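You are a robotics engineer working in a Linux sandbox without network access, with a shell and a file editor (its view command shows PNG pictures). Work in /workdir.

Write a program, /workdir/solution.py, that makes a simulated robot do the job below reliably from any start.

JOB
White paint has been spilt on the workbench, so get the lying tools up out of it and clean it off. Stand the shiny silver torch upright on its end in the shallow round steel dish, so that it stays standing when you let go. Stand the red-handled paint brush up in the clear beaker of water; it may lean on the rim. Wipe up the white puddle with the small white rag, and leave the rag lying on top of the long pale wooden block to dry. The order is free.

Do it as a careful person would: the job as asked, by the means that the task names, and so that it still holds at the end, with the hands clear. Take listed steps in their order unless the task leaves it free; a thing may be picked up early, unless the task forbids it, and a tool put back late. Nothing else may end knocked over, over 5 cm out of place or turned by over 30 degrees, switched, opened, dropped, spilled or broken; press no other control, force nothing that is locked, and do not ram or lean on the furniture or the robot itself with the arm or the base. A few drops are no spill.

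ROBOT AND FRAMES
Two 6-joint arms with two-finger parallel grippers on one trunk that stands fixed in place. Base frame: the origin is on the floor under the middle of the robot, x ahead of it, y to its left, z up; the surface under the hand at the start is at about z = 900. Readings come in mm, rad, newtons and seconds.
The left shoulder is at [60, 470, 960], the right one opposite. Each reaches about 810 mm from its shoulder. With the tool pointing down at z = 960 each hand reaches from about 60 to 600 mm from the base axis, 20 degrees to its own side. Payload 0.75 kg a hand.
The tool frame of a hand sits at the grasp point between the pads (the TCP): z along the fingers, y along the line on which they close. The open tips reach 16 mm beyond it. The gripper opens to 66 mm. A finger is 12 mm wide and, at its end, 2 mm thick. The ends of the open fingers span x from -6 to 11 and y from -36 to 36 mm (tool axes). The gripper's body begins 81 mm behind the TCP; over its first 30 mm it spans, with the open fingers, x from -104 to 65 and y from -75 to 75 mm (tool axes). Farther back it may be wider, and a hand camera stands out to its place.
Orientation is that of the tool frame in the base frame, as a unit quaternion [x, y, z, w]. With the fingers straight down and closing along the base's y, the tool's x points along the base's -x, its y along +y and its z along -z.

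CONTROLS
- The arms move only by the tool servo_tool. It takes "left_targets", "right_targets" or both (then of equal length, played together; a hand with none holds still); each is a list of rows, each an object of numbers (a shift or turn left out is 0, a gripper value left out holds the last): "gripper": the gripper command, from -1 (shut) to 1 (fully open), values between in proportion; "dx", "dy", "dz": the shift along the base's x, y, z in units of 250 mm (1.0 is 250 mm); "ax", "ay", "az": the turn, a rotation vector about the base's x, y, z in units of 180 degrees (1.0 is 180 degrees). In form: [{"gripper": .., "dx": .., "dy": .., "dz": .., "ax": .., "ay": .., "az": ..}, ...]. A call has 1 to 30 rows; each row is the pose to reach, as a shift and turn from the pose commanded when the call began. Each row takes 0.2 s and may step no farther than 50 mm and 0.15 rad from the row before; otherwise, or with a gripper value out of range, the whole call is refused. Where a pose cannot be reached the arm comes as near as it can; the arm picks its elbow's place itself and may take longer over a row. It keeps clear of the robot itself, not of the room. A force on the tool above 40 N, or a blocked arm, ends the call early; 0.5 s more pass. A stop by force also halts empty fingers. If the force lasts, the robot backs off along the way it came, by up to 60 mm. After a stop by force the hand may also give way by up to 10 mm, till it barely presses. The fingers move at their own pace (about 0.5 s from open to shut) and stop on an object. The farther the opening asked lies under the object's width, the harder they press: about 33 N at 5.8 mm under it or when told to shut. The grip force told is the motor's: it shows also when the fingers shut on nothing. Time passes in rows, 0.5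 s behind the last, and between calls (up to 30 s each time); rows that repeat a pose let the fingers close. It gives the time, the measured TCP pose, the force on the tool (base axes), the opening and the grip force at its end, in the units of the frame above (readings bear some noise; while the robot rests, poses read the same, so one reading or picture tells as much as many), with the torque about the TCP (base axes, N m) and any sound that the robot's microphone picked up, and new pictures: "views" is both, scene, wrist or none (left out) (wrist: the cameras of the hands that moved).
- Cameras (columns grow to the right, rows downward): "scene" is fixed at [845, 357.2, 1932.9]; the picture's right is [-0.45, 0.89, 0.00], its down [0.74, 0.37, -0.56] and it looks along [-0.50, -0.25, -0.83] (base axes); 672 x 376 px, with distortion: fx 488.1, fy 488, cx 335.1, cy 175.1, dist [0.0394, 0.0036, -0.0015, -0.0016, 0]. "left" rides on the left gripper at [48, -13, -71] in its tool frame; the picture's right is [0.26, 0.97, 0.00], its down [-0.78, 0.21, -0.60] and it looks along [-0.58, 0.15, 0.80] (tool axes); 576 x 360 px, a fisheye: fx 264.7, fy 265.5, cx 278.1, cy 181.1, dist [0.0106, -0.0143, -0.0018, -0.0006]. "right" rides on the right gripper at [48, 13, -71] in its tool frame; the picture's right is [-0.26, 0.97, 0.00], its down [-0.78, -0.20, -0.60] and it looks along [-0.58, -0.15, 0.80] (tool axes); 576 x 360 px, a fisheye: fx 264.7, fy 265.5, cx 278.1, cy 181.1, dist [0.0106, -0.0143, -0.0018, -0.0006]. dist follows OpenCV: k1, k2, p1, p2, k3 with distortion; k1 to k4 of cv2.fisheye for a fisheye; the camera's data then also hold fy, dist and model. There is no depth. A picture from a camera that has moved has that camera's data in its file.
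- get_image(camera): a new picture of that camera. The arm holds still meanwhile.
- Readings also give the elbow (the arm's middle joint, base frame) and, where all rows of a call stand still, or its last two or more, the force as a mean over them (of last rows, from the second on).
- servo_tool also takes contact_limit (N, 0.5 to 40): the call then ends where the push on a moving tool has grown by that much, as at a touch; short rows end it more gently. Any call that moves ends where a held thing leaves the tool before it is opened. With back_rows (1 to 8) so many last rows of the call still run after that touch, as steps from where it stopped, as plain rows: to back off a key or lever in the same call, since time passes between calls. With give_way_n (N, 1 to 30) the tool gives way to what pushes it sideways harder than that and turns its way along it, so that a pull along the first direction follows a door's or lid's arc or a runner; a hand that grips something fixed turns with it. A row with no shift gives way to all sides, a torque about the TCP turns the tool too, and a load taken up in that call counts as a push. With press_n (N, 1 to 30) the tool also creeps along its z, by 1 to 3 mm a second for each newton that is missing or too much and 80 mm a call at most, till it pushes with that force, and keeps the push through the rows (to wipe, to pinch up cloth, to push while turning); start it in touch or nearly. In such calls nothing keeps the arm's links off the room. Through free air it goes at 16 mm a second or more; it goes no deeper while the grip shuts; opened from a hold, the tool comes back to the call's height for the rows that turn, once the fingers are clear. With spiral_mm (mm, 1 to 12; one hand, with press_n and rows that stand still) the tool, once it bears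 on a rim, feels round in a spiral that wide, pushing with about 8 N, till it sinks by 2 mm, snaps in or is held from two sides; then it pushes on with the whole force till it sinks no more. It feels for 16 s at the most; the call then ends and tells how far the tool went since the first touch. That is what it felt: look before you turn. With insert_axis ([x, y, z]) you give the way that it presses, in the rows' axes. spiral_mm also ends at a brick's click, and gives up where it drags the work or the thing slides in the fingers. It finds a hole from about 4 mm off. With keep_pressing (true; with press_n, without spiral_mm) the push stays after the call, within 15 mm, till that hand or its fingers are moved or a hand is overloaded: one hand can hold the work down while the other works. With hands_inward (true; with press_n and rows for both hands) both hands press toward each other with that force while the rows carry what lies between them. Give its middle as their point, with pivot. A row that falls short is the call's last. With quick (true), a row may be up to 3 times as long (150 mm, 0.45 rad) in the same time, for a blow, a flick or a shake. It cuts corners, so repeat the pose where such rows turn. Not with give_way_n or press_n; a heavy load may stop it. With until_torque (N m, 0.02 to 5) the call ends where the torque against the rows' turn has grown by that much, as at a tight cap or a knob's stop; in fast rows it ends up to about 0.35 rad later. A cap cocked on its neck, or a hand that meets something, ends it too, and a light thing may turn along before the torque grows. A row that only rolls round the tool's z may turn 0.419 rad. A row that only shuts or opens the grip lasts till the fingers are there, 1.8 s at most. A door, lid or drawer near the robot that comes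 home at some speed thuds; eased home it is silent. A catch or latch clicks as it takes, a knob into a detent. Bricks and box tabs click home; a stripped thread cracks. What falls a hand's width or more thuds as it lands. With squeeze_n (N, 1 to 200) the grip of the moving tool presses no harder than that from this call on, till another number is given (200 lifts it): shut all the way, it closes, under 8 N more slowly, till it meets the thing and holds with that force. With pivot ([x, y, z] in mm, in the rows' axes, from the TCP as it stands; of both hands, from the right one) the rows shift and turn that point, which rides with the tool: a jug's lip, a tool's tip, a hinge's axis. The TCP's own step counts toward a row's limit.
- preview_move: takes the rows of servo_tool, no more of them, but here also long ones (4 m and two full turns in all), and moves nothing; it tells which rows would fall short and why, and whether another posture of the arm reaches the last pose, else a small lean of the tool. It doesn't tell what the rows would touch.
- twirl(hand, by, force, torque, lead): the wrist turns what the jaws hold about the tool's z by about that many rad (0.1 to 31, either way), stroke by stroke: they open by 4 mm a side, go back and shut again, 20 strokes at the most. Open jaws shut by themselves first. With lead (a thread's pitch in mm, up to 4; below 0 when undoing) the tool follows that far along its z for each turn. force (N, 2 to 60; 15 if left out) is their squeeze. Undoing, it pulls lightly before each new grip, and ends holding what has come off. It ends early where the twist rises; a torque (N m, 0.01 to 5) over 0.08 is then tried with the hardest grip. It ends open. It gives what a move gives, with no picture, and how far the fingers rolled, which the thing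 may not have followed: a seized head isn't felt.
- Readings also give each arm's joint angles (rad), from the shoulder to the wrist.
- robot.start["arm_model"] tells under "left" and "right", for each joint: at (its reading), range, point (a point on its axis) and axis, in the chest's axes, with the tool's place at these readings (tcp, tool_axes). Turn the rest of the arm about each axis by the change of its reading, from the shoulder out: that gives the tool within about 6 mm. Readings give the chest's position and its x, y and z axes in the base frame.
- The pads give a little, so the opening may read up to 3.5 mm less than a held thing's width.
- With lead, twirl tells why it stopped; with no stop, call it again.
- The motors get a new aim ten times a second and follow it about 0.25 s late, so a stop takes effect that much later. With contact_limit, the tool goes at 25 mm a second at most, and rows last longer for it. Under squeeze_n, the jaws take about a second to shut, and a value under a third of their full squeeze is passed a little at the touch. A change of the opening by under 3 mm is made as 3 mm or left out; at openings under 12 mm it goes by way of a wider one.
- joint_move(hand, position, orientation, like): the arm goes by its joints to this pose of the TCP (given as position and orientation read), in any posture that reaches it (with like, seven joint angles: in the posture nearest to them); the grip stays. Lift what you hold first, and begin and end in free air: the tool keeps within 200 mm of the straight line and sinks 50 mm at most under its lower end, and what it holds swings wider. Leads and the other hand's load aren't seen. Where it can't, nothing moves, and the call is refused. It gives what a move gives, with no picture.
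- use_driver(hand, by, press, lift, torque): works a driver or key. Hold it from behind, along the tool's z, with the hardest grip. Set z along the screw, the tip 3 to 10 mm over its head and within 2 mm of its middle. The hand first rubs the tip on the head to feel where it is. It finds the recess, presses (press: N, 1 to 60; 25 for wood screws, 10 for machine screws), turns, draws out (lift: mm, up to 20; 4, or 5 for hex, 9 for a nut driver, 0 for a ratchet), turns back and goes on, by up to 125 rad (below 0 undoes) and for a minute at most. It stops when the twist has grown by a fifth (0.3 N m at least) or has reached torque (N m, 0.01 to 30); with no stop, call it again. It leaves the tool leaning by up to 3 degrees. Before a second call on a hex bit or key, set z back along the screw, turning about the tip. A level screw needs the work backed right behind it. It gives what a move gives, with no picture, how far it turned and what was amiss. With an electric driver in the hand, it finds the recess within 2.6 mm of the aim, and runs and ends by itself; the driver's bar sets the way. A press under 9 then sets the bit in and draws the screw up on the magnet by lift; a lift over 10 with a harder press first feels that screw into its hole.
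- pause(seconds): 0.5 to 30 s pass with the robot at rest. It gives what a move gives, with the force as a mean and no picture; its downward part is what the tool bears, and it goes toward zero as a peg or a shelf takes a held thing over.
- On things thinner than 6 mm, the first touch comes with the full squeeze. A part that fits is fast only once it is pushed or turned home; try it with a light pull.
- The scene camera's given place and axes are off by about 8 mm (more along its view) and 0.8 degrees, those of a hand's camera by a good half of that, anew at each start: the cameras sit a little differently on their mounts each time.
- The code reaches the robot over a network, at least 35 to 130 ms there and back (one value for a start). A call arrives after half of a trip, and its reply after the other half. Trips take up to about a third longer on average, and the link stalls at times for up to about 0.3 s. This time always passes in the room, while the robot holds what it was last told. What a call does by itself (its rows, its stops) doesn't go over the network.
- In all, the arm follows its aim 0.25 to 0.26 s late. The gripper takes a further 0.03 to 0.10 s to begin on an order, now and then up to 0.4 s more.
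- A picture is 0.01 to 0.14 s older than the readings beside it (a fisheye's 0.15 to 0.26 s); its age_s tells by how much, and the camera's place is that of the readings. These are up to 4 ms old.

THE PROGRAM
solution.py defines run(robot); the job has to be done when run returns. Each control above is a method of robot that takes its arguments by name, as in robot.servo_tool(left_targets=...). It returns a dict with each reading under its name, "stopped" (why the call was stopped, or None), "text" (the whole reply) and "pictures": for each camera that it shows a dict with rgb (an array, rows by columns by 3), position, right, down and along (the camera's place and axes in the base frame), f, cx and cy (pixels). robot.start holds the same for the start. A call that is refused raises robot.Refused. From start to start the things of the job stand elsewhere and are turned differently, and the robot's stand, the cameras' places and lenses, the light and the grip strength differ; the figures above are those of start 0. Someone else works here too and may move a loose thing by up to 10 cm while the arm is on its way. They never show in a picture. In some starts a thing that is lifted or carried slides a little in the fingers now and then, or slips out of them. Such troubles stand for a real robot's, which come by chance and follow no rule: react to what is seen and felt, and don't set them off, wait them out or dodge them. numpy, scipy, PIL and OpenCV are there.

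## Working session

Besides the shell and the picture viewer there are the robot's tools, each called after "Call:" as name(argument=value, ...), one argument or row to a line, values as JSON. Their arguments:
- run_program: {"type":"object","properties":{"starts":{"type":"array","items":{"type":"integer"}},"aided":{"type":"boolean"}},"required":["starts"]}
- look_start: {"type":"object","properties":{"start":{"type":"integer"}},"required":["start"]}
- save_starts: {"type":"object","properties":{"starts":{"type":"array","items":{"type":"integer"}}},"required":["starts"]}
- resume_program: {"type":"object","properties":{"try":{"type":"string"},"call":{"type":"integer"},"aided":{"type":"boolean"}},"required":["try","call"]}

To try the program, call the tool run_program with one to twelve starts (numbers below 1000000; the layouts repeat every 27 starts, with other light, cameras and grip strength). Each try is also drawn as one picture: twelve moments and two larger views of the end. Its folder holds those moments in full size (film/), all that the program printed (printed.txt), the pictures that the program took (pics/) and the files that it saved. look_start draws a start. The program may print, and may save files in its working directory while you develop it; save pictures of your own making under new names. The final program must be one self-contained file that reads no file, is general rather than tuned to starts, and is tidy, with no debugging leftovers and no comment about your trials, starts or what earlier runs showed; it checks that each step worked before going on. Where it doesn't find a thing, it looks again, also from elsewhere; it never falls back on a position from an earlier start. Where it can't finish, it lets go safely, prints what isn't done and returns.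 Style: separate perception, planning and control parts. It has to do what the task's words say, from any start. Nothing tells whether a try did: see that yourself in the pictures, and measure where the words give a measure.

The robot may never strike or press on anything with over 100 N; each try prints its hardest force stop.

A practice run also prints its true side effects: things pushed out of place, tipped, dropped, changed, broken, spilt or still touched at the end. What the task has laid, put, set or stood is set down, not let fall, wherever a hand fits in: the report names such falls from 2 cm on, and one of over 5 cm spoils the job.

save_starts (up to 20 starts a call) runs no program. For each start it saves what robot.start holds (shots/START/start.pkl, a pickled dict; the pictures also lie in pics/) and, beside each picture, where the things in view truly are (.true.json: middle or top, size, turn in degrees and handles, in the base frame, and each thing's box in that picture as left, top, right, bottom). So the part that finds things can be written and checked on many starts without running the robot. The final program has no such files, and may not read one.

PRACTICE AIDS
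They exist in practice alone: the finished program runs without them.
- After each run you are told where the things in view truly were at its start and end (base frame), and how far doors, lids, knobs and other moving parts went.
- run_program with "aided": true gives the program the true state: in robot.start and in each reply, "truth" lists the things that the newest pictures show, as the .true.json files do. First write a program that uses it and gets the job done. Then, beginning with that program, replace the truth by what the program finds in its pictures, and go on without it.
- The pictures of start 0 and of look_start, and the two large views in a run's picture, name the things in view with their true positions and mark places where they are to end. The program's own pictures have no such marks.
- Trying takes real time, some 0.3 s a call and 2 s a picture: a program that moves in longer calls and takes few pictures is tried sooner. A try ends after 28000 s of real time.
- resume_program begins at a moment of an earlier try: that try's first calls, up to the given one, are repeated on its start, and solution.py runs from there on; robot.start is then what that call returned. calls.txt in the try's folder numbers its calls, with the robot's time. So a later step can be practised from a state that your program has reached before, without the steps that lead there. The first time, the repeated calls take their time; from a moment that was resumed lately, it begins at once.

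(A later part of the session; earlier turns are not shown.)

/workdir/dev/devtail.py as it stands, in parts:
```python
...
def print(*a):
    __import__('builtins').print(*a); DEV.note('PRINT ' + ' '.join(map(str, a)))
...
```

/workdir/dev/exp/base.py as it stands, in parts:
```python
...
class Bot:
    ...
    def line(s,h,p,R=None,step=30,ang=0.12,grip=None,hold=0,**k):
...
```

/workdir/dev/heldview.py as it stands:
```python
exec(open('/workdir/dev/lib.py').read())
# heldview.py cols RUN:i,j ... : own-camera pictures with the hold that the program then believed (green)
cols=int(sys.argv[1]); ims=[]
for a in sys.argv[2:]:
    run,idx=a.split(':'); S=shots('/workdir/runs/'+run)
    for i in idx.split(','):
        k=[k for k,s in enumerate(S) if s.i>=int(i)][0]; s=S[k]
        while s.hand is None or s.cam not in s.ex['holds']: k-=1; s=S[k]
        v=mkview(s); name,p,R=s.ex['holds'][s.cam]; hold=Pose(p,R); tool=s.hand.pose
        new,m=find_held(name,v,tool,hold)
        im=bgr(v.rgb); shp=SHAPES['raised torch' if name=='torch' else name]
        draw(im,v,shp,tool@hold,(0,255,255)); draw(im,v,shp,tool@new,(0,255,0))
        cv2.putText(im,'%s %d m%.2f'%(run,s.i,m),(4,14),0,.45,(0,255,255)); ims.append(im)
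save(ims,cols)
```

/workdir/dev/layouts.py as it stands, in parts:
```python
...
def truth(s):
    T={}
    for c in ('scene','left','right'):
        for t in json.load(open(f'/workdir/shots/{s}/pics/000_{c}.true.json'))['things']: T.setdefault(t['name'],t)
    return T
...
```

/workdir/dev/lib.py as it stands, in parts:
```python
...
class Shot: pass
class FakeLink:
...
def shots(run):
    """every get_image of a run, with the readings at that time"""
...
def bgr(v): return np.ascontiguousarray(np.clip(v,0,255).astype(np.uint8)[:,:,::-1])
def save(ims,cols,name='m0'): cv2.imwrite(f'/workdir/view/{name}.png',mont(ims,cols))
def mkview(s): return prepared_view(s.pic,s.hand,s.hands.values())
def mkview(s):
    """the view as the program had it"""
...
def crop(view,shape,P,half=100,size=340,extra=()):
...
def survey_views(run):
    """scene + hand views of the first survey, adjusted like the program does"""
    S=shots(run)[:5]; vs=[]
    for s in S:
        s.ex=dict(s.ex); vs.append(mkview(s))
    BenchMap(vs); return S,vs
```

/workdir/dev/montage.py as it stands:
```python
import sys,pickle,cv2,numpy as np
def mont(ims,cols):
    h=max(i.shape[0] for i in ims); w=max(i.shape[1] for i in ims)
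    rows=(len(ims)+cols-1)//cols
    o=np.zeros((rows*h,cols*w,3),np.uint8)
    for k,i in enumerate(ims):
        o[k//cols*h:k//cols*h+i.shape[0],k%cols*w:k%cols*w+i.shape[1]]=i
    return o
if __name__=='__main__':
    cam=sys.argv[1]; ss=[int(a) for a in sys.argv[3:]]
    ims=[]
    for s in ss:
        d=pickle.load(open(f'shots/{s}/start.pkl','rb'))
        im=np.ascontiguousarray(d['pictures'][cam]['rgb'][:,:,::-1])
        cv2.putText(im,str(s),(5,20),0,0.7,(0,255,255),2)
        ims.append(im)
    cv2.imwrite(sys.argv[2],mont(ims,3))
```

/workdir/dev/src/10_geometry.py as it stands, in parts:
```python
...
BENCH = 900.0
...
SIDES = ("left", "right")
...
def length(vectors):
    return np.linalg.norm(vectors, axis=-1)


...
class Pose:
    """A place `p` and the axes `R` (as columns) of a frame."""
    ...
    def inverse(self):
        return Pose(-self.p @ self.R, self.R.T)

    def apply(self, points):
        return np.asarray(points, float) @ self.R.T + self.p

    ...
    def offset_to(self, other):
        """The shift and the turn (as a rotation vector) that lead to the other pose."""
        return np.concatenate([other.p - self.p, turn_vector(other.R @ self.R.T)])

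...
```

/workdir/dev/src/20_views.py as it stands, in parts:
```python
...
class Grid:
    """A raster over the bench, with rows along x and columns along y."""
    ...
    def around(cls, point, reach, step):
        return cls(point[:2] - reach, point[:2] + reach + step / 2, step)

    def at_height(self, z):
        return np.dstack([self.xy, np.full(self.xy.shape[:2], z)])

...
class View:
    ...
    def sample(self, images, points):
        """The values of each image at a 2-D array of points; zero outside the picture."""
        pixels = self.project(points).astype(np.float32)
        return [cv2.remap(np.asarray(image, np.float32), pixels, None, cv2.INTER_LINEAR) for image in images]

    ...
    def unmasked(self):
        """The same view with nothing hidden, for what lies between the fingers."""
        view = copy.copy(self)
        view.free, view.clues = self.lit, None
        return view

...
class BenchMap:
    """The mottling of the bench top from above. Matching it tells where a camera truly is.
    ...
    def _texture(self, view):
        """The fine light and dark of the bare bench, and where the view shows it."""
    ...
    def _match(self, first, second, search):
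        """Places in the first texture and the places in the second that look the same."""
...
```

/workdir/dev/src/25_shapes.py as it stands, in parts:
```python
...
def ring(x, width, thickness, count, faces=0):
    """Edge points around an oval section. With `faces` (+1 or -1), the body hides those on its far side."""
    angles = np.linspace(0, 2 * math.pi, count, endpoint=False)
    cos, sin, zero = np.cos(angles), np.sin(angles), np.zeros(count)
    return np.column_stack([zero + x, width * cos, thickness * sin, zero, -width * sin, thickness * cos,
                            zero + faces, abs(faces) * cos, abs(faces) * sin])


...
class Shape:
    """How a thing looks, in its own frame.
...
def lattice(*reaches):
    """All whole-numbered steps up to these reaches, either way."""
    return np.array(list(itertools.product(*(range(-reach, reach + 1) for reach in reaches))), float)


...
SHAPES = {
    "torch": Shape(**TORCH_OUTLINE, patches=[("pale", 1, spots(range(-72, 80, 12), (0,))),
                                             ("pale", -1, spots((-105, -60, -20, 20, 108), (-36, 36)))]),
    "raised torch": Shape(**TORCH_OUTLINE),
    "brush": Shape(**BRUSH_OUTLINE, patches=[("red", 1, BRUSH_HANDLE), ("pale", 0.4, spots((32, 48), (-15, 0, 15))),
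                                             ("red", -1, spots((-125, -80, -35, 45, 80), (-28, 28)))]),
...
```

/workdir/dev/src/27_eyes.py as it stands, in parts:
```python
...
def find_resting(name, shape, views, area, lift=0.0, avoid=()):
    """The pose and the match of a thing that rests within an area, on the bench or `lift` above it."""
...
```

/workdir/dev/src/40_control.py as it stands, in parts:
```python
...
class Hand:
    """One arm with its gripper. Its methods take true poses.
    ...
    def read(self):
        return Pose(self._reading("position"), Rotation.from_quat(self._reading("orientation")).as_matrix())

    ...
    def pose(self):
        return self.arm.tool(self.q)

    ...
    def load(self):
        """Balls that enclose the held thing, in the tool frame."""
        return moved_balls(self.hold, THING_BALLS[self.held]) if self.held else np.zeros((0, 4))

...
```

View /workdir/view/m0.png

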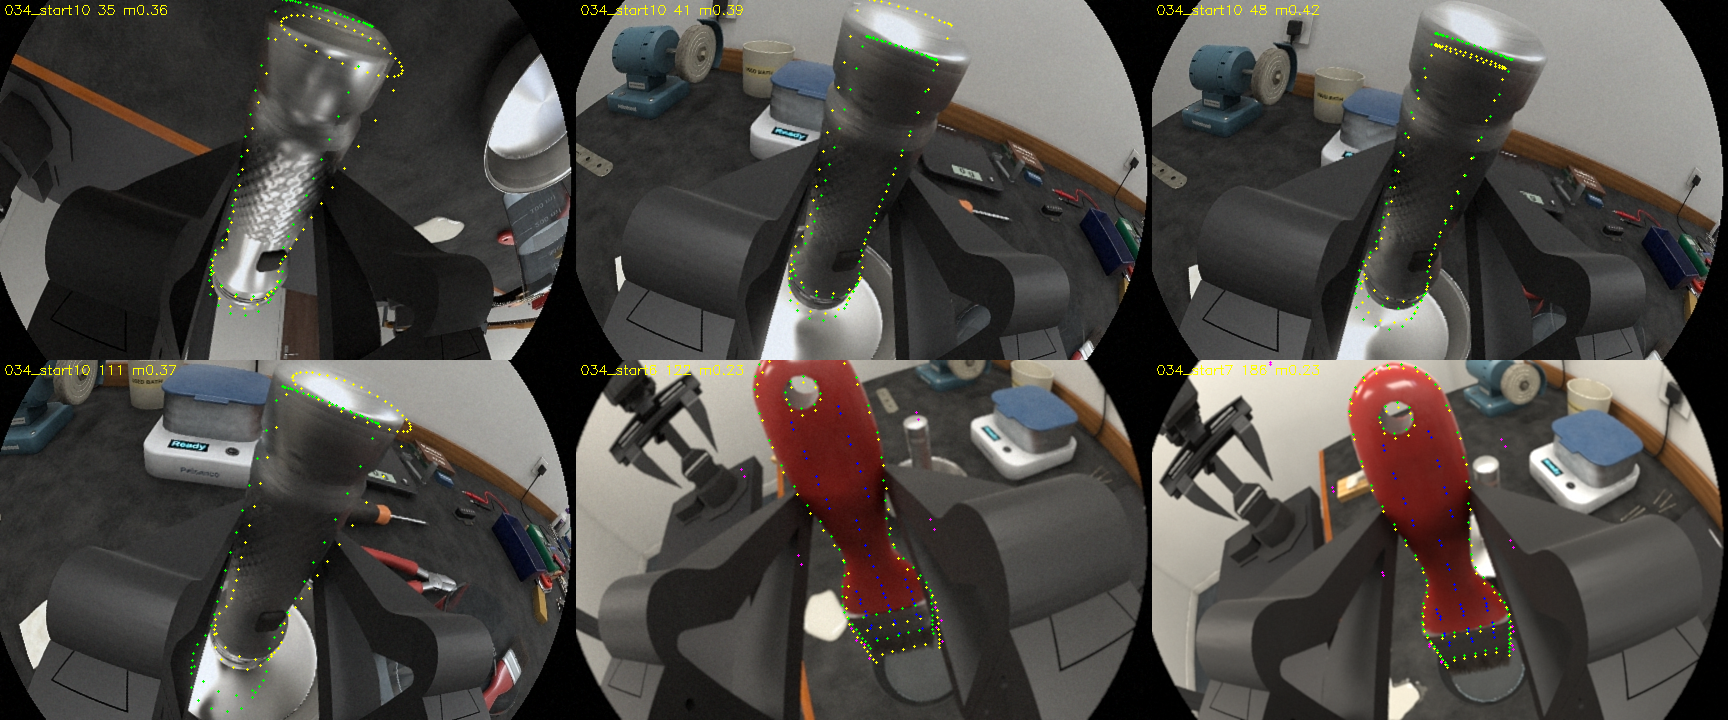

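```bash
cd /workdir && cat > dev/t19.py <<'EOF'
exec(open('/workdir/dev/lib.py').read())
for run in ['034_start6','034_start10']:
    S=shots('/workdir/runs/'+run)[:48]
    for cam in ('scene','left','right'):
        o=[]
        for s in S:
            if s.cam!=cam: continue
            v=mkview(s); g=np.median((v.rgb/np.maximum(v.colour,1e-6))[v.rgb.min(axis=2)>10],axis=0)
            o.append('%d%s:%d,%d,%d'%(s.i,s.ex['holds'].get(cam,[' '])[0][0].strip(),*g))
        print(run,cam,' '.join(o))
ims=[]
for run,i in (('034_start10',28),('034_start1',27),('034_start7',27),('034_start9',27)):
    S=shots('/workdir/runs/'+run); k=[k for k,s in enumerate(S) if 'rest torch n3' in s.notes][1]; s=S[k]; v=mkview(s); P=Pose(*S[k+1].ex['things']['torch'])
    eye=P.inverse().apply(v.pose.p); side=np.array([0,eye[2],-eye[1]]); side/=length(side)
    xs=np.arange(-95,95,.125); ys=np.arange(-26,26,.125)
    pts=P.apply(xs[None,:,None]*np.array([1,0,0])+ys[:,None,None]*side)
    im=bgr(255*(v.sample([v.rgb],pts)[0]/255)**.7)
    for x in range(-90,91,10): cv2.line(im,(int((x+95)*8),0),(int((x+95)*8),10),(0,255,255)); cv2.putText(im,str(x),(int((x+95)*8)-8,22),0,.4,(0,255,255))
    for y in (-21,-14.5,14.5,21):
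        for x in range(0,1520,40): cv2.circle(im,(x,int((y+26)*8)),1,(0,255,0),-1)
    ims.append(im[:, :])
    print(eye)
save(ims[:3],1)
EOF
python dev/t19.py
```

```text
034_start6 scene 5:60,58,54 41:58,56,52 77:59,57,53 83:60,58,54 124:58,56,53 130:60,58,55 147:60,58,55 164:60,58,55 181:60,58,55 198:60,58,55
034_start6 left 8:56,55,52 11:51,50,46 23:65,64,60 26:61,60,57 34t:80,78,73 39t:52,51,47 46t:51,50,45 55:48,48,44 62:57,56,52 65:63,62,58 81r:52,52,48 96:48,47,44 123:52,51,48 133:58,58,54 136:53,52,49 150:53,52,49 153:53,52,49 167:52,52,48 170:51,50,47 184:59,58,54 187:56,55,51
034_start6 right 15:79,77,72 18:71,68,64 40:61,59,55 76:73,70,65 82:78,76,71 102:83,80,75 106:82,79,74 114b:90,86,81 122b:87,28,24 140b:78,72,67 143b:73,65,61 157b:88,80,76 160b:74,70,65 174b:75,70,65 177b:77,71,66 191b:88,80,75 194b:76,67,63
034_start10 scene 5:55,57,56 43:54,56,55 50:54,56,55 65:55,56,55 102:54,55,54 107:54,55,54 143:54,56,55 163:54,56,55 186:55,56,55 220:52,53,52
034_start10 left 8:52,51,50 11:47,47,45 24:44,43,42 28:34,34,32 35t:62,64,62 41t:46,46,44 48t:45,45,43 68:46,46,44 71:44,44,42 84:42,42,40 88:34,33,32 95t:64,62,60 100t:43,43,41 105t:45,45,43 111t:47,47,46 120:43,41,41 127:68,67,65 130:62,62,60 184r:61,60,58 197:55,55,53 219:50,50,49
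034_start10 right 15:98,94,89 18:93,89,85 42:83,79,75 49:80,77,73 75:98,94,90 78:87,83,79 101:89,85,81 106:95,90,86 142:88,84,80 162:93,90,85 185:87,83,79 203:115,109,104 206:108,103,97 213b:112,102,96 218b:65,55,52 224b:75,65,62 227b:72,65,61
[-103.2  -14.6  100.6]
[-79.6 -11.9 121. ]
[-104.1  -11.6  101.6]
[-98.2 -10.1 106.6]
```

View /workdir/view/m0.png

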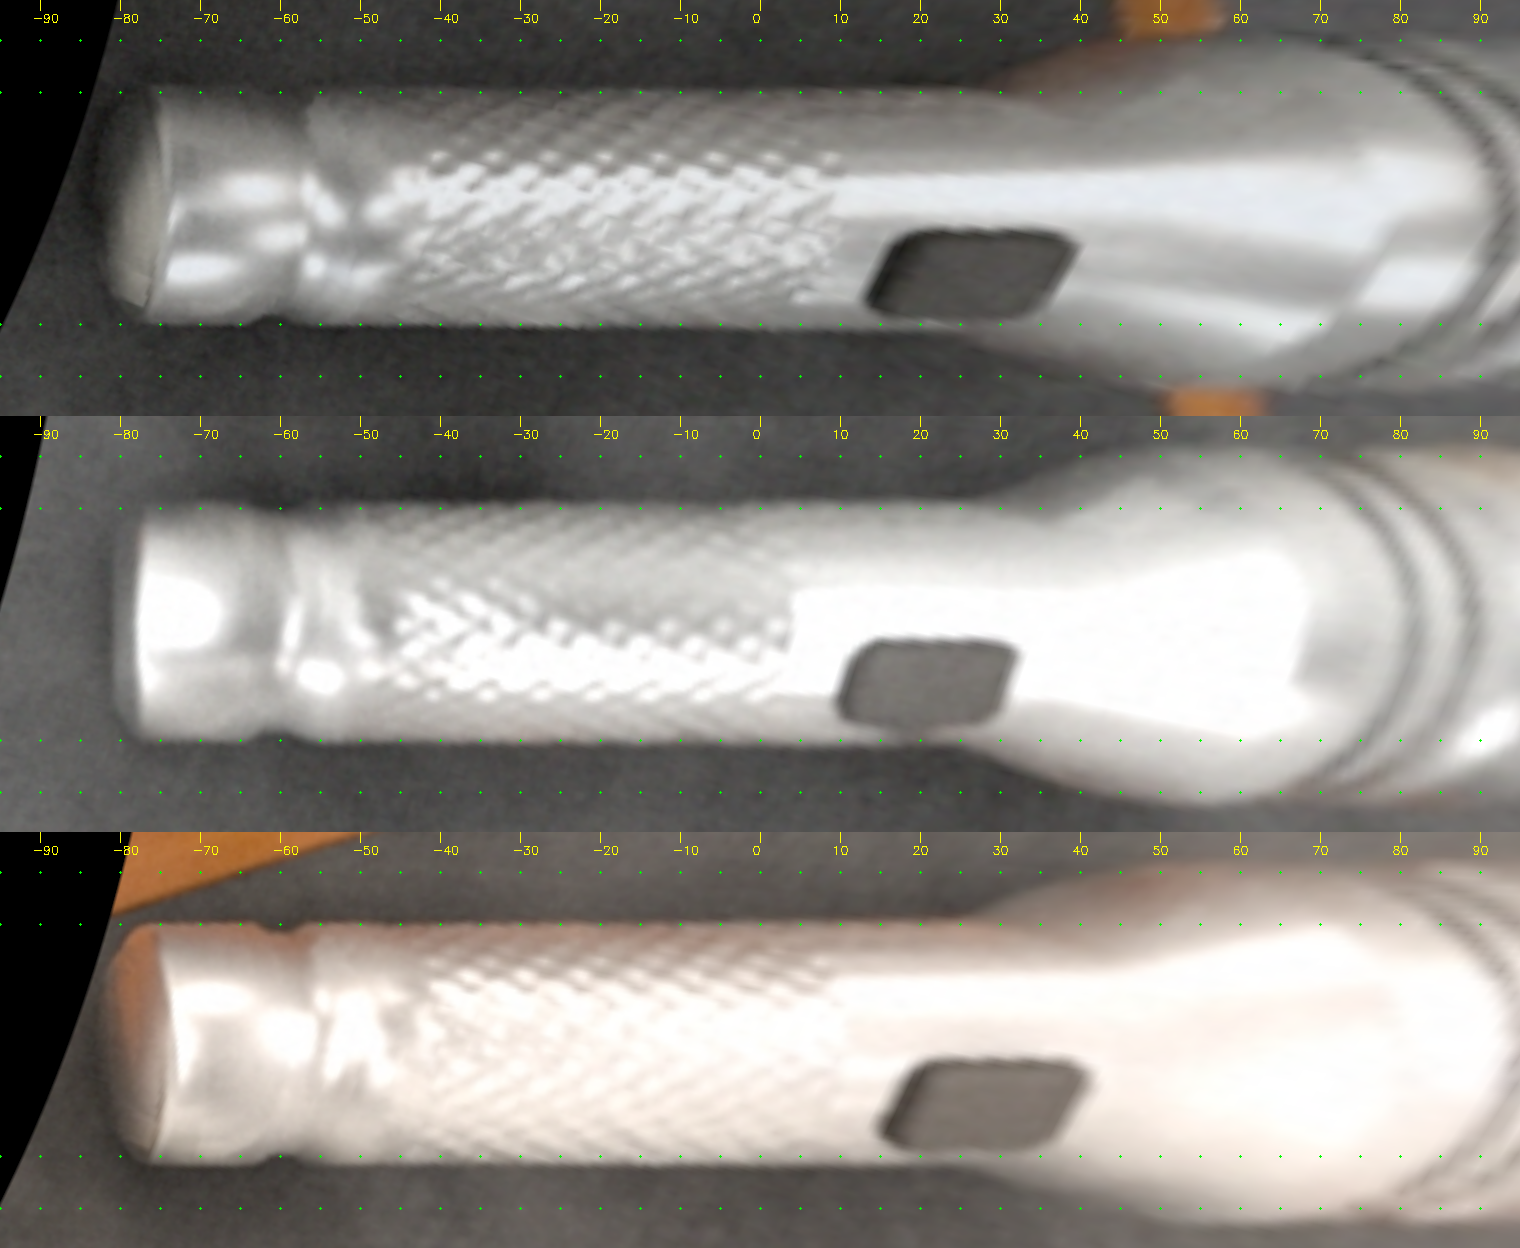

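```bash
cd /workdir
cat > dev/heldset.py <<'EOF'
exec(open('/workdir/dev/lib.py').read())
import os
def cases(name,runs):
    for run in runs:
        if not os.path.exists(run+'/log.pkl'): continue
        try: S=shots(run)
        except Exception as e: continue
        first=None
        for k,s in enumerate(S):
            h=s.ex.get('holds',{}).get(s.cam)
            if not any(x[0]==name for x in s.ex.get('holds',{}).values()): first=None
            if not h or h[0]!=name or name not in s.truth: continue
            if first is None: first=Pose(h[1],h[2])
            others=[o for o in S[k+1:k+3] if o.i-s.i<=2]
            yield run.split('/')[-1],s,others,first
if __name__=='__main__':
    out=[]
    for name in ('torch','brush'):
      for run,s,others,first in cases(name,sorted(glob.glob('/workdir/runs/0[23]*'))):
        s.hand.arm.unknowns=s.ex['unknowns'][s.cam]; P=s.hand.pose@first; T=s.truth[name]
        print(name,run,s.i,len(others),'prior tilt %.0f truth %s'%(math.degrees(math.acos(P.R[2,2]))*np.sign(-P.R[2,0])+3*(name=='torch'),T['tilt']),'d',(P.p-T['centre']).round(),'seen' if name in s.seen else '')
        out.append((name,run,s,others,first))
    pickle.dump([(n,r,s.__dict__|{'hands':None,'hand':None,'st':s.hand.link.readings},[o.__dict__|{'hands':None,'hand':None,'st':s.hand.link.readings} for o in os_],(f.p,f.R)) for n,r,s,os_,f in out],open('/workdir/dev/held.pkl','wb'))
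EOF
python dev/heldset.py | cut -c1-90
```

```text
torch 024_start0 35 0 prior tilt 1 truth 1 d [ 2. -3. -3.] seen
torch 024_start0 42 2 prior tilt 95 truth 95 d [ 4. -1.  1.] seen
torch 024_start0 48 0 prior tilt 93 truth 92 d [ 5. -1.  1.] seen
torch 025_start2 48 0 prior tilt 0 truth 0 d [-7. -5. -4.] seen
torch 025_start2 53 2 prior tilt 98 truth 98 d [-4. -3.  6.] seen
torch 025_start2 59 0 prior tilt 99 truth 99 d [-3. -2.  7.] seen
torch 025_start4 34 0 prior tilt 1 truth 3 d [ 8. -2. -3.] seen
torch 025_start4 39 2 prior tilt 93 truth 93 d [11. -3. -1.] seen
torch 025_start4 44 2 prior tilt 105 truth 105 d [11. -2. -1.] seen
torch 025_start4 50 0 prior tilt 105 truth 106 d [11. -1.  0.] seen
torch 034_start1 35 0 prior tilt -0 truth 4 d [ 4. -0. -1.] seen
torch 034_start1 42 2 prior tilt 91 truth 93 d [ 5. -7. 10.] seen
torch 034_start1 47 2 prior tilt 92 truth 94 d [ 6. -7. 10.] seen
torch 034_start1 52 0 prior tilt 92 truth 94 d [ 7. -6. 11.] seen
torch 034_start10 35 0 prior tilt -0 truth 0 d [ 3. -3. -2.] seen
torch 034_start10 41 2 prior tilt 104 truth 104 d [ 5. -4.  0.] seen
torch 034_start10 48 2 prior tilt 111 truth 110 d [ 4. -3.  3.] seen
torch 034_start10 95 0 prior tilt 1 truth 1 d [ 5. -3. -3.] seen
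torch 034_start10 100 2 prior tilt 96 truth 95 d [ 4. -4.  3.] seen
torch 034_start10 105 2 prior tilt 93 truth 93 d [ 4. -4.  3.] seen
torch 034_start10 111 0 prior tilt 94 truth 94 d [ 5. -5.  3.] seen
torch 034_start6 34 0 prior tilt 1 truth 4 d [ 2. -1. -2.] seen
torch 034_start6 39 2 prior tilt 90 truth 94 d [ 3.  5. -5.] seen
torch 034_start6 46 0 prior tilt 89 truth 93 d [ 3.  5. -5.] seen
torch 034_start7 34 0 prior tilt 1 truth 1 d [-4.  2. -2.] seen
torch 034_start7 41 2 prior tilt 93 truth 93 d [-0.  1.  2.] seen
torch 034_start7 47 0 prior tilt 93 truth 93 d [-1.  1.  2.] seen
torch 034_start9 35 0 prior tilt 0 truth 0 d [-3. -4. -3.] seen
torch 034_start9 40 2 prior tilt 103 truth 104 d [-2. -3.  1.] seen
torch 034_start9 47 0 prior tilt 104 truth 104 d [-3. -3.  1.] seen
brush 024_start0 227 0 prior tilt 0 truth 0 d [ 2. -3. -0.] seen
brush 024_start0 234 2 prior tilt 93 truth 94 d [ 1. -1.  4.] seen
brush 024_start0 239 2 prior tilt 81 truth 81 d [ 2. -2.  2.] seen
brush 024_start0 246 0 prior tilt 79 truth 79 d [ 2. -3.  1.] seen
brush 024_start0 249 0 prior tilt 81 truth 81 d [ 2. -3.  1.] seen
brush 024_start0 252 0 prior tilt 79 truth 80 d [ 2. -2.  2.] seen
brush 025_start2 150 0 prior tilt 0 truth 1 d [ 0. -5.  1.] seen
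brush 025_start2 156 2 prior tilt 80 truth 80 d [-4. -2.  3.] seen
brush 025_start2 161 0 prior tilt 78 truth 79 d [-4. -1.  2.] seen
brush 025_start2 164 0 prior tilt 79 truth 79 d [-4. -1.  2.] seen
brush 025_start4 128 0 prior tilt -1 truth 0 d [ 7. -3. -1.] seen
brush 025_start4 136 2 prior tilt 79 truth 81 d [ 5. -1. -4.] seen
brush 025_start4 142 0 prior tilt 77 truth 79 d [ 4. -1. -4.] seen
brush 025_start4 145 0 prior tilt 77 truth 79 d [ 5. -1. -5.] seen
brush 034_start1 145 0 prior tilt 1 truth 1 d [-2. -3.  0.] seen
brush 034_start1 151 2 prior tilt 80 truth 80 d [-1.  1.  3.] seen
brush 034_start1 157 0 prior tilt 79 truth 79 d [-2.  1.  2.] seen
brush 034_start1 160 0 prior tilt 79 truth 79 d [-2.  0.  3.] seen
brush 034_start10 213 0 prior tilt -1 truth 1 d [-1.  4.  0.] seen
brush 034_start10 218 2 prior tilt 78 truth 78 d [1. 2. 3.] seen
brush 034_start10 224 0 prior tilt 78 truth 78 d [1. 1. 4.] seen
brush 034_start10 227 0 prior tilt 79 truth 79 d [1. 2. 3.] seen
brush 034_start6 114 0 prior tilt 1 truth 2 d [-12.   8.   2.] seen
brush 034_start6 122 2 prior tilt 79 truth 82 d [-7. -0.  5.] seen
brush 034_start6 140 0 prior tilt -3 truth 3 d [-9.  5.  9.] seen
brush 034_start6 143 0 prior tilt -14 truth 6 d [-18.   3.  14.] seen
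brush 034_start6 157 0 prior tilt 8 truth 23 d [ 3.  5. 18.] seen
brush 034_start6 160 0 prior tilt -14 truth 1 d [-18.   3.  22.] seen
brush 034_start6 174 0 prior tilt -3 truth 18 d [ 6.  7. 24.] seen
brush 034_start6 177 0 prior tilt -13 truth 7 d [-12.   8.  28.] seen
brush 034_start6 191 0 prior tilt -2 truth 19 d [ 5. 13. 22.] seen
brush 034_start6 194 0 prior tilt -14 truth 7 d [-13.  12.  25.] seen
brush 034_start6 208 0 prior tilt 9 truth 30 d [10.  4. 20.] seen
brush 034_start6 211 0 prior tilt -14 truth 10 d [-11.   7.  31.] seen
brush 034_start7 181 0 prior tilt -1 truth 1 d [-0.  7. -0.] seen
brush 034_start7 186 2 prior tilt 79 truth 79 d [0. 1. 3.] seen
brush 034_start7 204 0 prior tilt 7 truth 8 d [-5.  3.  2.] seen
brush 034_start7 207 0 prior tilt -14 truth 10 d [-5.  1.  4.] seen
brush 034_start7 221 0 prior tilt -3 truth 5 d [-0.  3. 10.] seen
brush 034_start7 224 0 prior tilt -13 truth 5 d [-3.  2.  9.] seen
brush 034_start7 238 0 prior tilt -3 truth 10 d [ 3.  4. 16.] seen
brush 034_start7 241 0 prior tilt -14 truth 2 d [-1.  2. 16.] seen
brush 034_start7 255 0 prior tilt 8 truth 21 d [ 5.  3. 15.] seen
brush 034_start7 258 0 prior tilt -15 truth 2 d [-3.  2. 14.] seen
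brush 034_start9 196 0 prior tilt 0 truth 0 d [ 4. -4.  1.] seen
brush 034_start9 202 2 prior tilt 81 truth 81 d [-4.  0.  5.] seen
brush 034_start9 208 0 prior tilt 78 truth 79 d [-3. -0.  6.] seen
brush 034_start9 211 0 prior tilt 79 truth 80 d [-4.  0.  7.] seen
```

```bash
cd /workdir && cat > dev/heldlib.py <<'EOF'
exec(open('/workdir/dev/lib.py').read())
def revive(d):
    s=Shot(); s.__dict__.update(d); s.hands={h:Hand(FakeLink(d['st']),h) for h in SIDES}; s.hand=s.hands.get(s.cam); return s
def held_cases(name):
    for n,run,s,others,f in pickle.load(open('/workdir/dev/held.pkl','rb')):
        if n!=name: continue
        s=revive(s); own=mkview(s); tool=s.hand.pose; hold=Pose(*f); P=tool@hold
        prior=math.degrees(math.acos(P.R[2,2]))*np.sign(-P.R[2,0])+3*(name=='torch')
        yield run,s,own,[mkview(revive(o)) for o in others],tool,hold,s.truth[name]['tilt']-prior
EOF
cat > dev/t20.py <<'EOF'
exec(open('/workdir/dev/heldlib.py').read())
ims=[]; last=None
for run,s,own,others,tool,hold,e in held_cases('torch'):
    if others and run!=last:
        last=run
        for v in others: ims.append(crop(v.unmasked(),SHAPES['raised torch'],tool@hold,110,280))
save(ims,6)
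EOF
python dev/t20.py
```

```text
(no output)
```

View /workdir/view/m0.png

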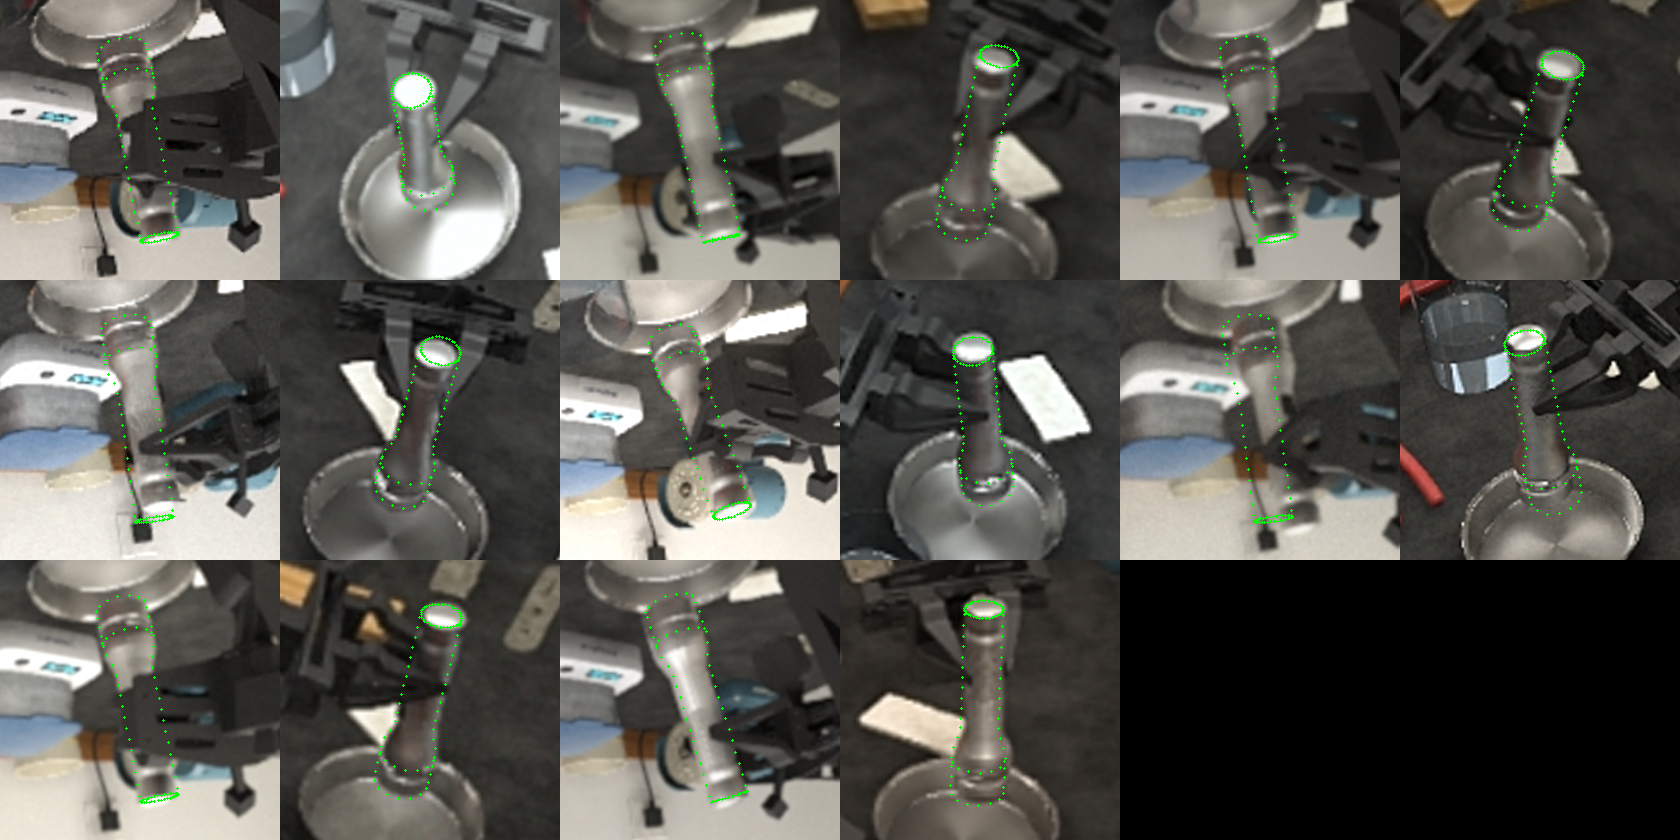

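```bash
cd /workdir && cat > dev/t21.py <<'EOF'
exec(open('/workdir/dev/heldlib.py').read())
def shape_with(xs,prof,edges,patches=()):
    sh=Shape(edges=edges,patches=patches); known=np.array(prof,float)
    rows=np.column_stack([np.interp(xs,known[:,0],c) for c in known.T]); sh.sections=np.stack([(rows[:-1]+rows[1:])/2,rows[1:]],axis=1); return sh
R=14.7
prof=[(-79,R,R),(27,R,R),(47,21,21),(83,21,21)]
dense=np.r_[np.arange(-78,-64,2.),np.arange(-56,-30,3.),np.arange(-30,10,6.),np.arange(10,84,9.)]
V={'old':SHAPES['raised torch'],
   'dense':shape_with(dense,prof,[ring(-78,14.2,14.2,24,-1),ring(53,21,21,14,1),ring(83,21,21,14,1)]),
   'dense2':shape_with(dense,prof,[ring(-78,14.2,14.2,16,-1),ring(53,21,21,24,1),ring(58,21,21,24,1),ring(83,21,21,14,1)]),
}
def fit(shape,views,tool,hold):
    x,y,z=tool.R.T; shifts=[(*s,0,0,0) for s in (4*x,3*z,2*y)]; thing=tool@hold
    turns=[(*np.cross(t,thing.p-tool.p),*t) for t in (0.05*y,0.02*z,0.02*x)]
    pose,m=shape.fit(views,thing,np.array(shifts+turns),lattice(5,3,1,8,0,0),coarse=2.0); return tool.inverse()@pose,m
def local(shape,views,tool,hold):
    x,y,z=tool.R.T; shifts=[(*s,0,0,0) for s in (2*x,1.5*z,1*y)]; thing=tool@hold
    turns=[(*np.cross(t,thing.p-tool.p),*t) for t in (0.02*y,0.01*z,0.01*x)]
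    pose,m=shape.fit(views,thing,np.array(shifts+turns),lattice(2,2,2,1,0,0),coarse=2.0); return tool.inverse()@pose,m
def swing(tool,hold):
    P=tool@hold; return math.degrees(math.acos(P.R[2,2]))*np.sign(-P.R[2,0])+3
for run,s,own,others,tool,hold,e in held_cases('torch'):
    o='%s %3d'%(run[1:].replace('_start','_'),s.i); T=s.truth['torch']['tilt']; u=[own.unmasked()]
    for k,sh in V.items():
        h,m=fit(sh,u,tool,hold); o+=' | %s %3.0f %3.0f %3.0f m%.2f'%(k,swing(tool,h)-T,*(h.inverse().p-hold.inverse().p)[[0,2]],m)
    print(o)
EOF
python dev/t21.py
```

```text
24_0  35 | old  -3   4   3 m0.32 | dense  -2   4   1 m0.39 | dense2  -3   4   2 m0.38
24_0  42 | old   0  -0  -2 m0.30 | dense  -1   1  -1 m0.37 | dense2  -1   1  -1 m0.36
24_0  48 | old  -5  -0   6 m0.29 | dense   0   2  -2 m0.35 | dense2   0   1  -2 m0.35
25_2  48 | old  -5  -2   5 m0.39 | dense  -1  -2   1 m0.38 | dense2  -2  -2   2 m0.40
25_2  53 | old  -5  -7   4 m0.32 | dense  -1  -7  -0 m0.28 | dense2  -0  -9  -0 m0.30
25_2  59 | old  -5  -7   4 m0.37 | dense  -3  -6  -0 m0.33 | dense2  -2  -6  -0 m0.34
25_4  34 | old  -2   1  -1 m0.38 | dense  -3   0  -0 m0.37 | dense2  -5   0   2 m0.37
25_4  39 | old   0   0  -3 m0.35 | dense   0   1  -3 m0.33 | dense2   0   1  -3 m0.32
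25_4  44 | old -12  -4  12 m0.39 | dense   0   0  -3 m0.39 | dense2  -2  -0  -5 m0.35
25_4  50 | old -12  -3   5 m0.38 | dense  -1   1  -4 m0.38 | dense2  -1   1  -3 m0.36
34_1  35 | old  -2   0   1 m0.52 | dense  -2   0   2 m0.49 | dense2  -2   0   1 m0.48
34_1  42 | old  -1  -0   4 m0.42 | dense   0  -0   2 m0.36 | dense2  -0  -0   0 m0.34
34_1  47 | old  -1  -1   4 m0.41 | dense  -1  -1  -0 m0.36 | dense2  -1  -0  -0 m0.34
34_1  52 | old  -0  -0   2 m0.43 | dense  -1  -0  -0 m0.37 | dense2  -1  -0  -0 m0.36
34_10  35 | old -11   4  13 m0.36 | dense  -1   2   1 m0.32 | dense2  -1   2   1 m0.35
34_10  41 | old -18  -6  18 m0.38 | dense  -0   1  -2 m0.37 | dense2  -0   1  -2 m0.35
34_10  48 | old -17  -2  17 m0.41 | dense   0   5  -0 m0.39 | dense2   0   5  -0 m0.37
34_10  95 | old  -3  -2   1 m0.33 | dense  -3  -2   1 m0.33 | dense2  -2  -1   2 m0.33
34_10 100 | old  -0  -3  -0 m0.35 | dense  -0  -4   0 m0.37 | dense2  -0  -3  -0 m0.36
34_10 105 | old  -0  -3  -3 m0.35 | dense  -0  -4  -2 m0.35 | dense2  -0  -3  -2 m0.34
34_10 111 | old -17 -10   1 m0.36 | dense  -0  -3  -2 m0.32 | dense2  -2  -3  -3 m0.33
34_6  34 | old  -0   0  -0 m0.42 | dense   2  -0   1 m0.43 | dense2  -0  -0   1 m0.44
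34_6  39 | old   0  -1   0 m0.40 | dense  -0  -2   2 m0.37 | dense2  -0  -1   2 m0.37
34_6  46 | old  -0  -1   1 m0.40 | dense  -0  -2   2 m0.41 | dense2  -0  -2   2 m0.41
34_7  34 | old   0   1  -1 m0.41 | dense  -1   1  -1 m0.41 | dense2  -0   1  -1 m0.41
34_7  41 | old   1  -0   2 m0.39 | dense  -0  -1   3 m0.40 | dense2   0  -1   3 m0.39
34_7  47 | old   1   1   3 m0.36 | dense   0   1   3 m0.36 | dense2   0   1   3 m0.38
34_9  35 | old -10  -2  11 m0.35 | dense  -2   0   1 m0.33 | dense2  -2   1   1 m0.33
34_9  40 | old -11  -5  13 m0.38 | dense  -1  -2  -3 m0.29 | dense2  -1  -1  -2 m0.30
34_9  47 | old -10  -5  11 m0.37 | dense  -1  -2  -3 m0.32 | dense2  -1  -2  -3 m0.32
```

```bash
cd /workdir
cat > dev/t22.py <<'EOF'
exec(open('/workdir/dev/lib.py').read())
S,vs=survey_views('/workdir/runs/034_start6')
ims=[cv2.resize(bgr(v.rgb*(0.5+0.5*v.free[...,None])),(560,350)) for v in vs]
for c in ((360,-50),(546,239)):
    g=Grid.around(np.array(c),40,10.); print(find_resting('puddle',SHAPES['puddle'],vs,g)[1],find_resting('puddle',SHAPES['puddle'],vs,g)[0].p,[round(find_resting('puddle',SHAPES['puddle'],[v],g)[1],2) for v in vs])
save(ims,3)
EOF
python dev/t22.py
```

```text
0.5619632133988134 [347. -51. 900.] [0.77, 0.7, 0.65, 1.0, 1.0]
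0.6299274950551025 [545.7 239.1 900. ] [0.65, 0.0, 0.61, 0.0, 0.0]
```

View /workdir/view/m0.png

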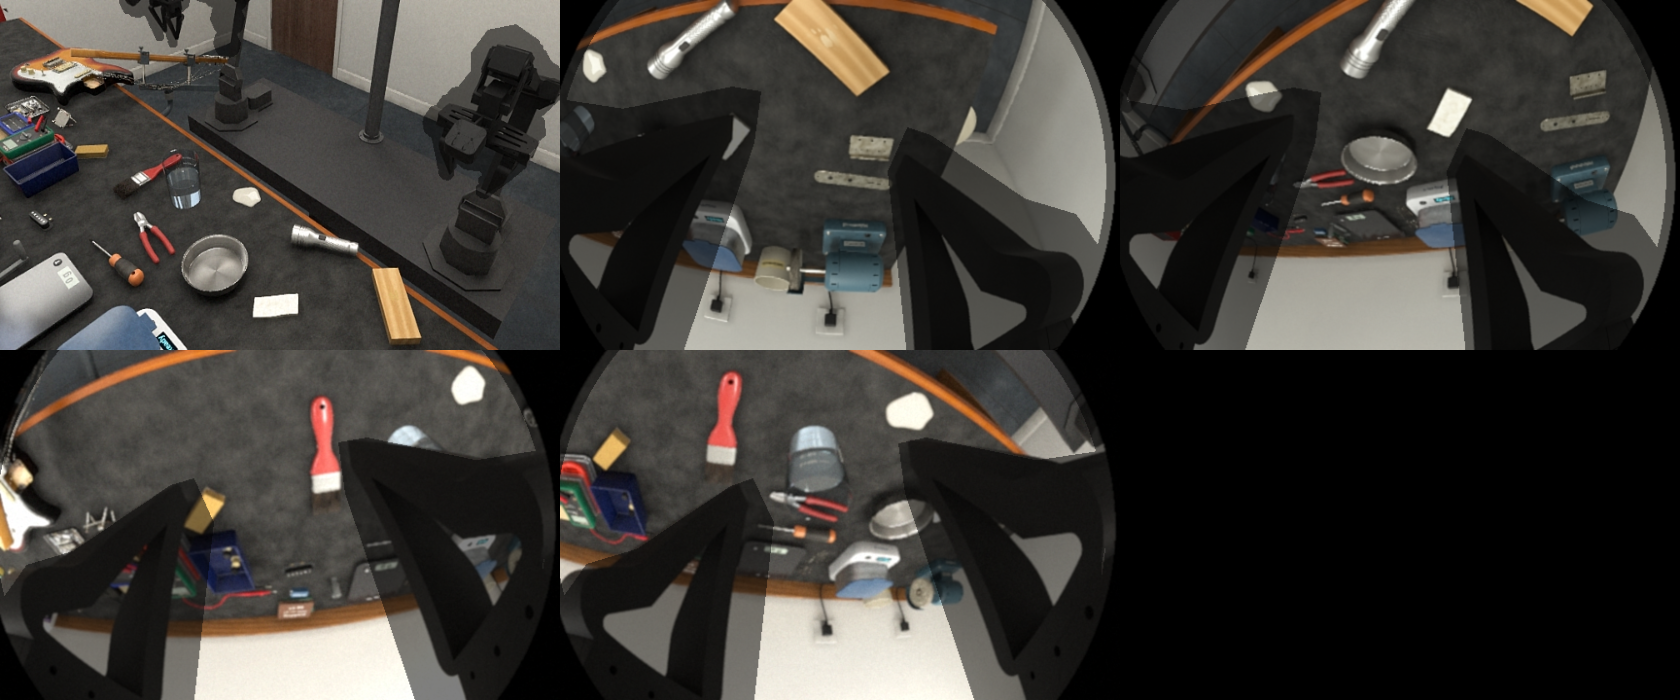

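```bash
cd /workdir && cat > dev/t23.py <<'EOF'
exec(open('/workdir/dev/lib.py').read())
import os
def ties(vs):
    m=BenchMap.__new__(BenchMap); tx=[m._texture(v) for v in vs]; o=[]
    for i,j in itertools.combinations(range(len(vs)),2):
        a,b=m._match(tx[i],tx[j],6); o.append('%d%d:%d/%d'%(i,j,(length(a-b)<1.5).sum(),len(a)))
    return ' '.join(o)
if __name__=='__main__':
  for run in ['024_start0','025_start2','025_start4','034_start1','034_start6','034_start7','034_start9','034_start10']:
    S=shots('/workdir/runs/'+run)[:5]; vs=[mkview(s) for s in S]; given=[v.carrier for v in vs]; BenchMap(vs)
    print(run,ties(vs)); print('    ',' '.join('%s%s'%(g.offset_to(v.carrier)[:3].round().astype(int),np.degrees(g.offset_to(v.carrier)[3:])) for g,v in zip(given,vs)))
    if run=='034_start6':
        pts=BenchMap.GRID.at_height(BENCH); ims=[bgr(90*v.sample([v.colour*v.free[...,None]],pts)[0]) for v in vs]
        m=BenchMap.__new__(BenchMap); ims=[np.vstack([a,bgr(np.dstack([128+2500*m._texture(v)[0]]*3))]) for a,v in zip(ims,vs)]
        save([cv2.resize(i,None,fx=.88,fy=.88) for i in ims],3)
EOF
python dev/t23.py
```

```text
024_start0 01:114/128 02:115/128 03:166/181 04:130/151 12:146/160 13:93/113 14:81/94 23:138/173 24:60/106 34:161/170
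     [-6  0 -4][0.  0.1 0.8] [3 0 1][-1.9  1.4 -1.8] [4 1 0][-1.1  1.8 -1.5] [0 1 5][-1.3 -0.8 -0.4] [-3 -2  5][-0.9 -1.2 -0.1]
025_start2 01:6/112 02:38/150 03:133/151 04:129/168 12:147/158 13:80/99 14:60/77 23:133/151 24:95/124 34:152/162
     [-8  9 -2][-1.4 -0.6  0.5] [-1  2  4][3.5 0.5 3.4] [3 1 2][ 2.5 -0.8  3.1] [ 1 -6  1][-1.6 -1.3 -2.4] [ 1 -2  3][-0.3 -1.5 -2.3]
025_start4 01:139/164 02:104/122 03:164/195 04:123/159 12:163/169 13:136/147 14:135/160 23:140/153 24:56/82 34:155/163
     [ 3  4 -9][-0.4 -0.4 -0.8] [ 2 -5  6][-4.4 -0.1  0.5] [-2  0  4][-4.1  1.9  0.6] [0 2 7][-0.3 -2.6  2.7] [-2  1  7][ 0.4 -2.7  2.7]
034_start1 01:129/167 02:120/155 03:128/153 04:121/140 12:126/154 13:90/121 14:95/147 23:79/120 24:29/63 34:135/148
     [ 0  5 -2][-0.6 -1.  -0.1] [ 1 -2  6][-0.7 -0.7 -2.4] [-1  1  6][-0.7 -0.6 -2.2] [-1  0 -2][0.  0.3 0.6] [ 1 -2  0][ 0.1 -0.1  0.7]
034_start6 01:147/167 02:120/139 03:3/25 04:4/24 12:151/164 13:5/22 14:0/0 23:2/16 24:0/2 34:117/144
     [-11  -1 -12][ 0.2 -0.2  1.1] [ 4  4 -7][ 0.6  2.9 -1.6] [ 9  8 -9][ 1.6  2.  -1.8] [ 1 -6  8][ 0.1  2.  -1.2] [-9 -5  9][-0.2  2.3 -1. ]
034_start7 01:57/117 02:64/114 03:121/175 04:95/133 12:132/148 13:90/119 14:94/117 23:115/144 24:95/130 34:134/145
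     [2 0 0][ 0.6 -0.4 -0.3] [-2  2 -2][ 1.5  1.  -2. ] [ 0  2 -4][ 2.2 -0.4 -1.8] [ 0  0 -3][2.  2.2 0.1] [ 0 -5 -2][1. 3. 0.]
034_start9 01:92/137 02:91/134 03:124/140 04:116/146 12:111/134 13:114/156 14:95/123 23:91/111 24:45/98 34:140/146
     [-1 -4  0][ 0.  1. -0.] [ 2 -1  2][-3.2  0.2 -0.2] [-1 -3  1][-2.9  1.7 -0.3] [2 3 0][1.3 1.  3.8] [-3  3  2][0.  1.  3.6]
034_start10 01:108/132 02:140/167 03:138/162 04:143/170 12:139/171 13:107/134 14:94/98 23:130/151 24:98/128 34:151/163
     [ 2 -5  0][-0.5  0.3 -0.3] [-2 -2  0][ 3.4 -1.4  1.5] [ 0 -2 -3][ 2.2 -2.9  1.4] [3 4 3][ 4.  -0.1 -2.9] [-1  3  5][ 3.8  2.4 -2.8]
```

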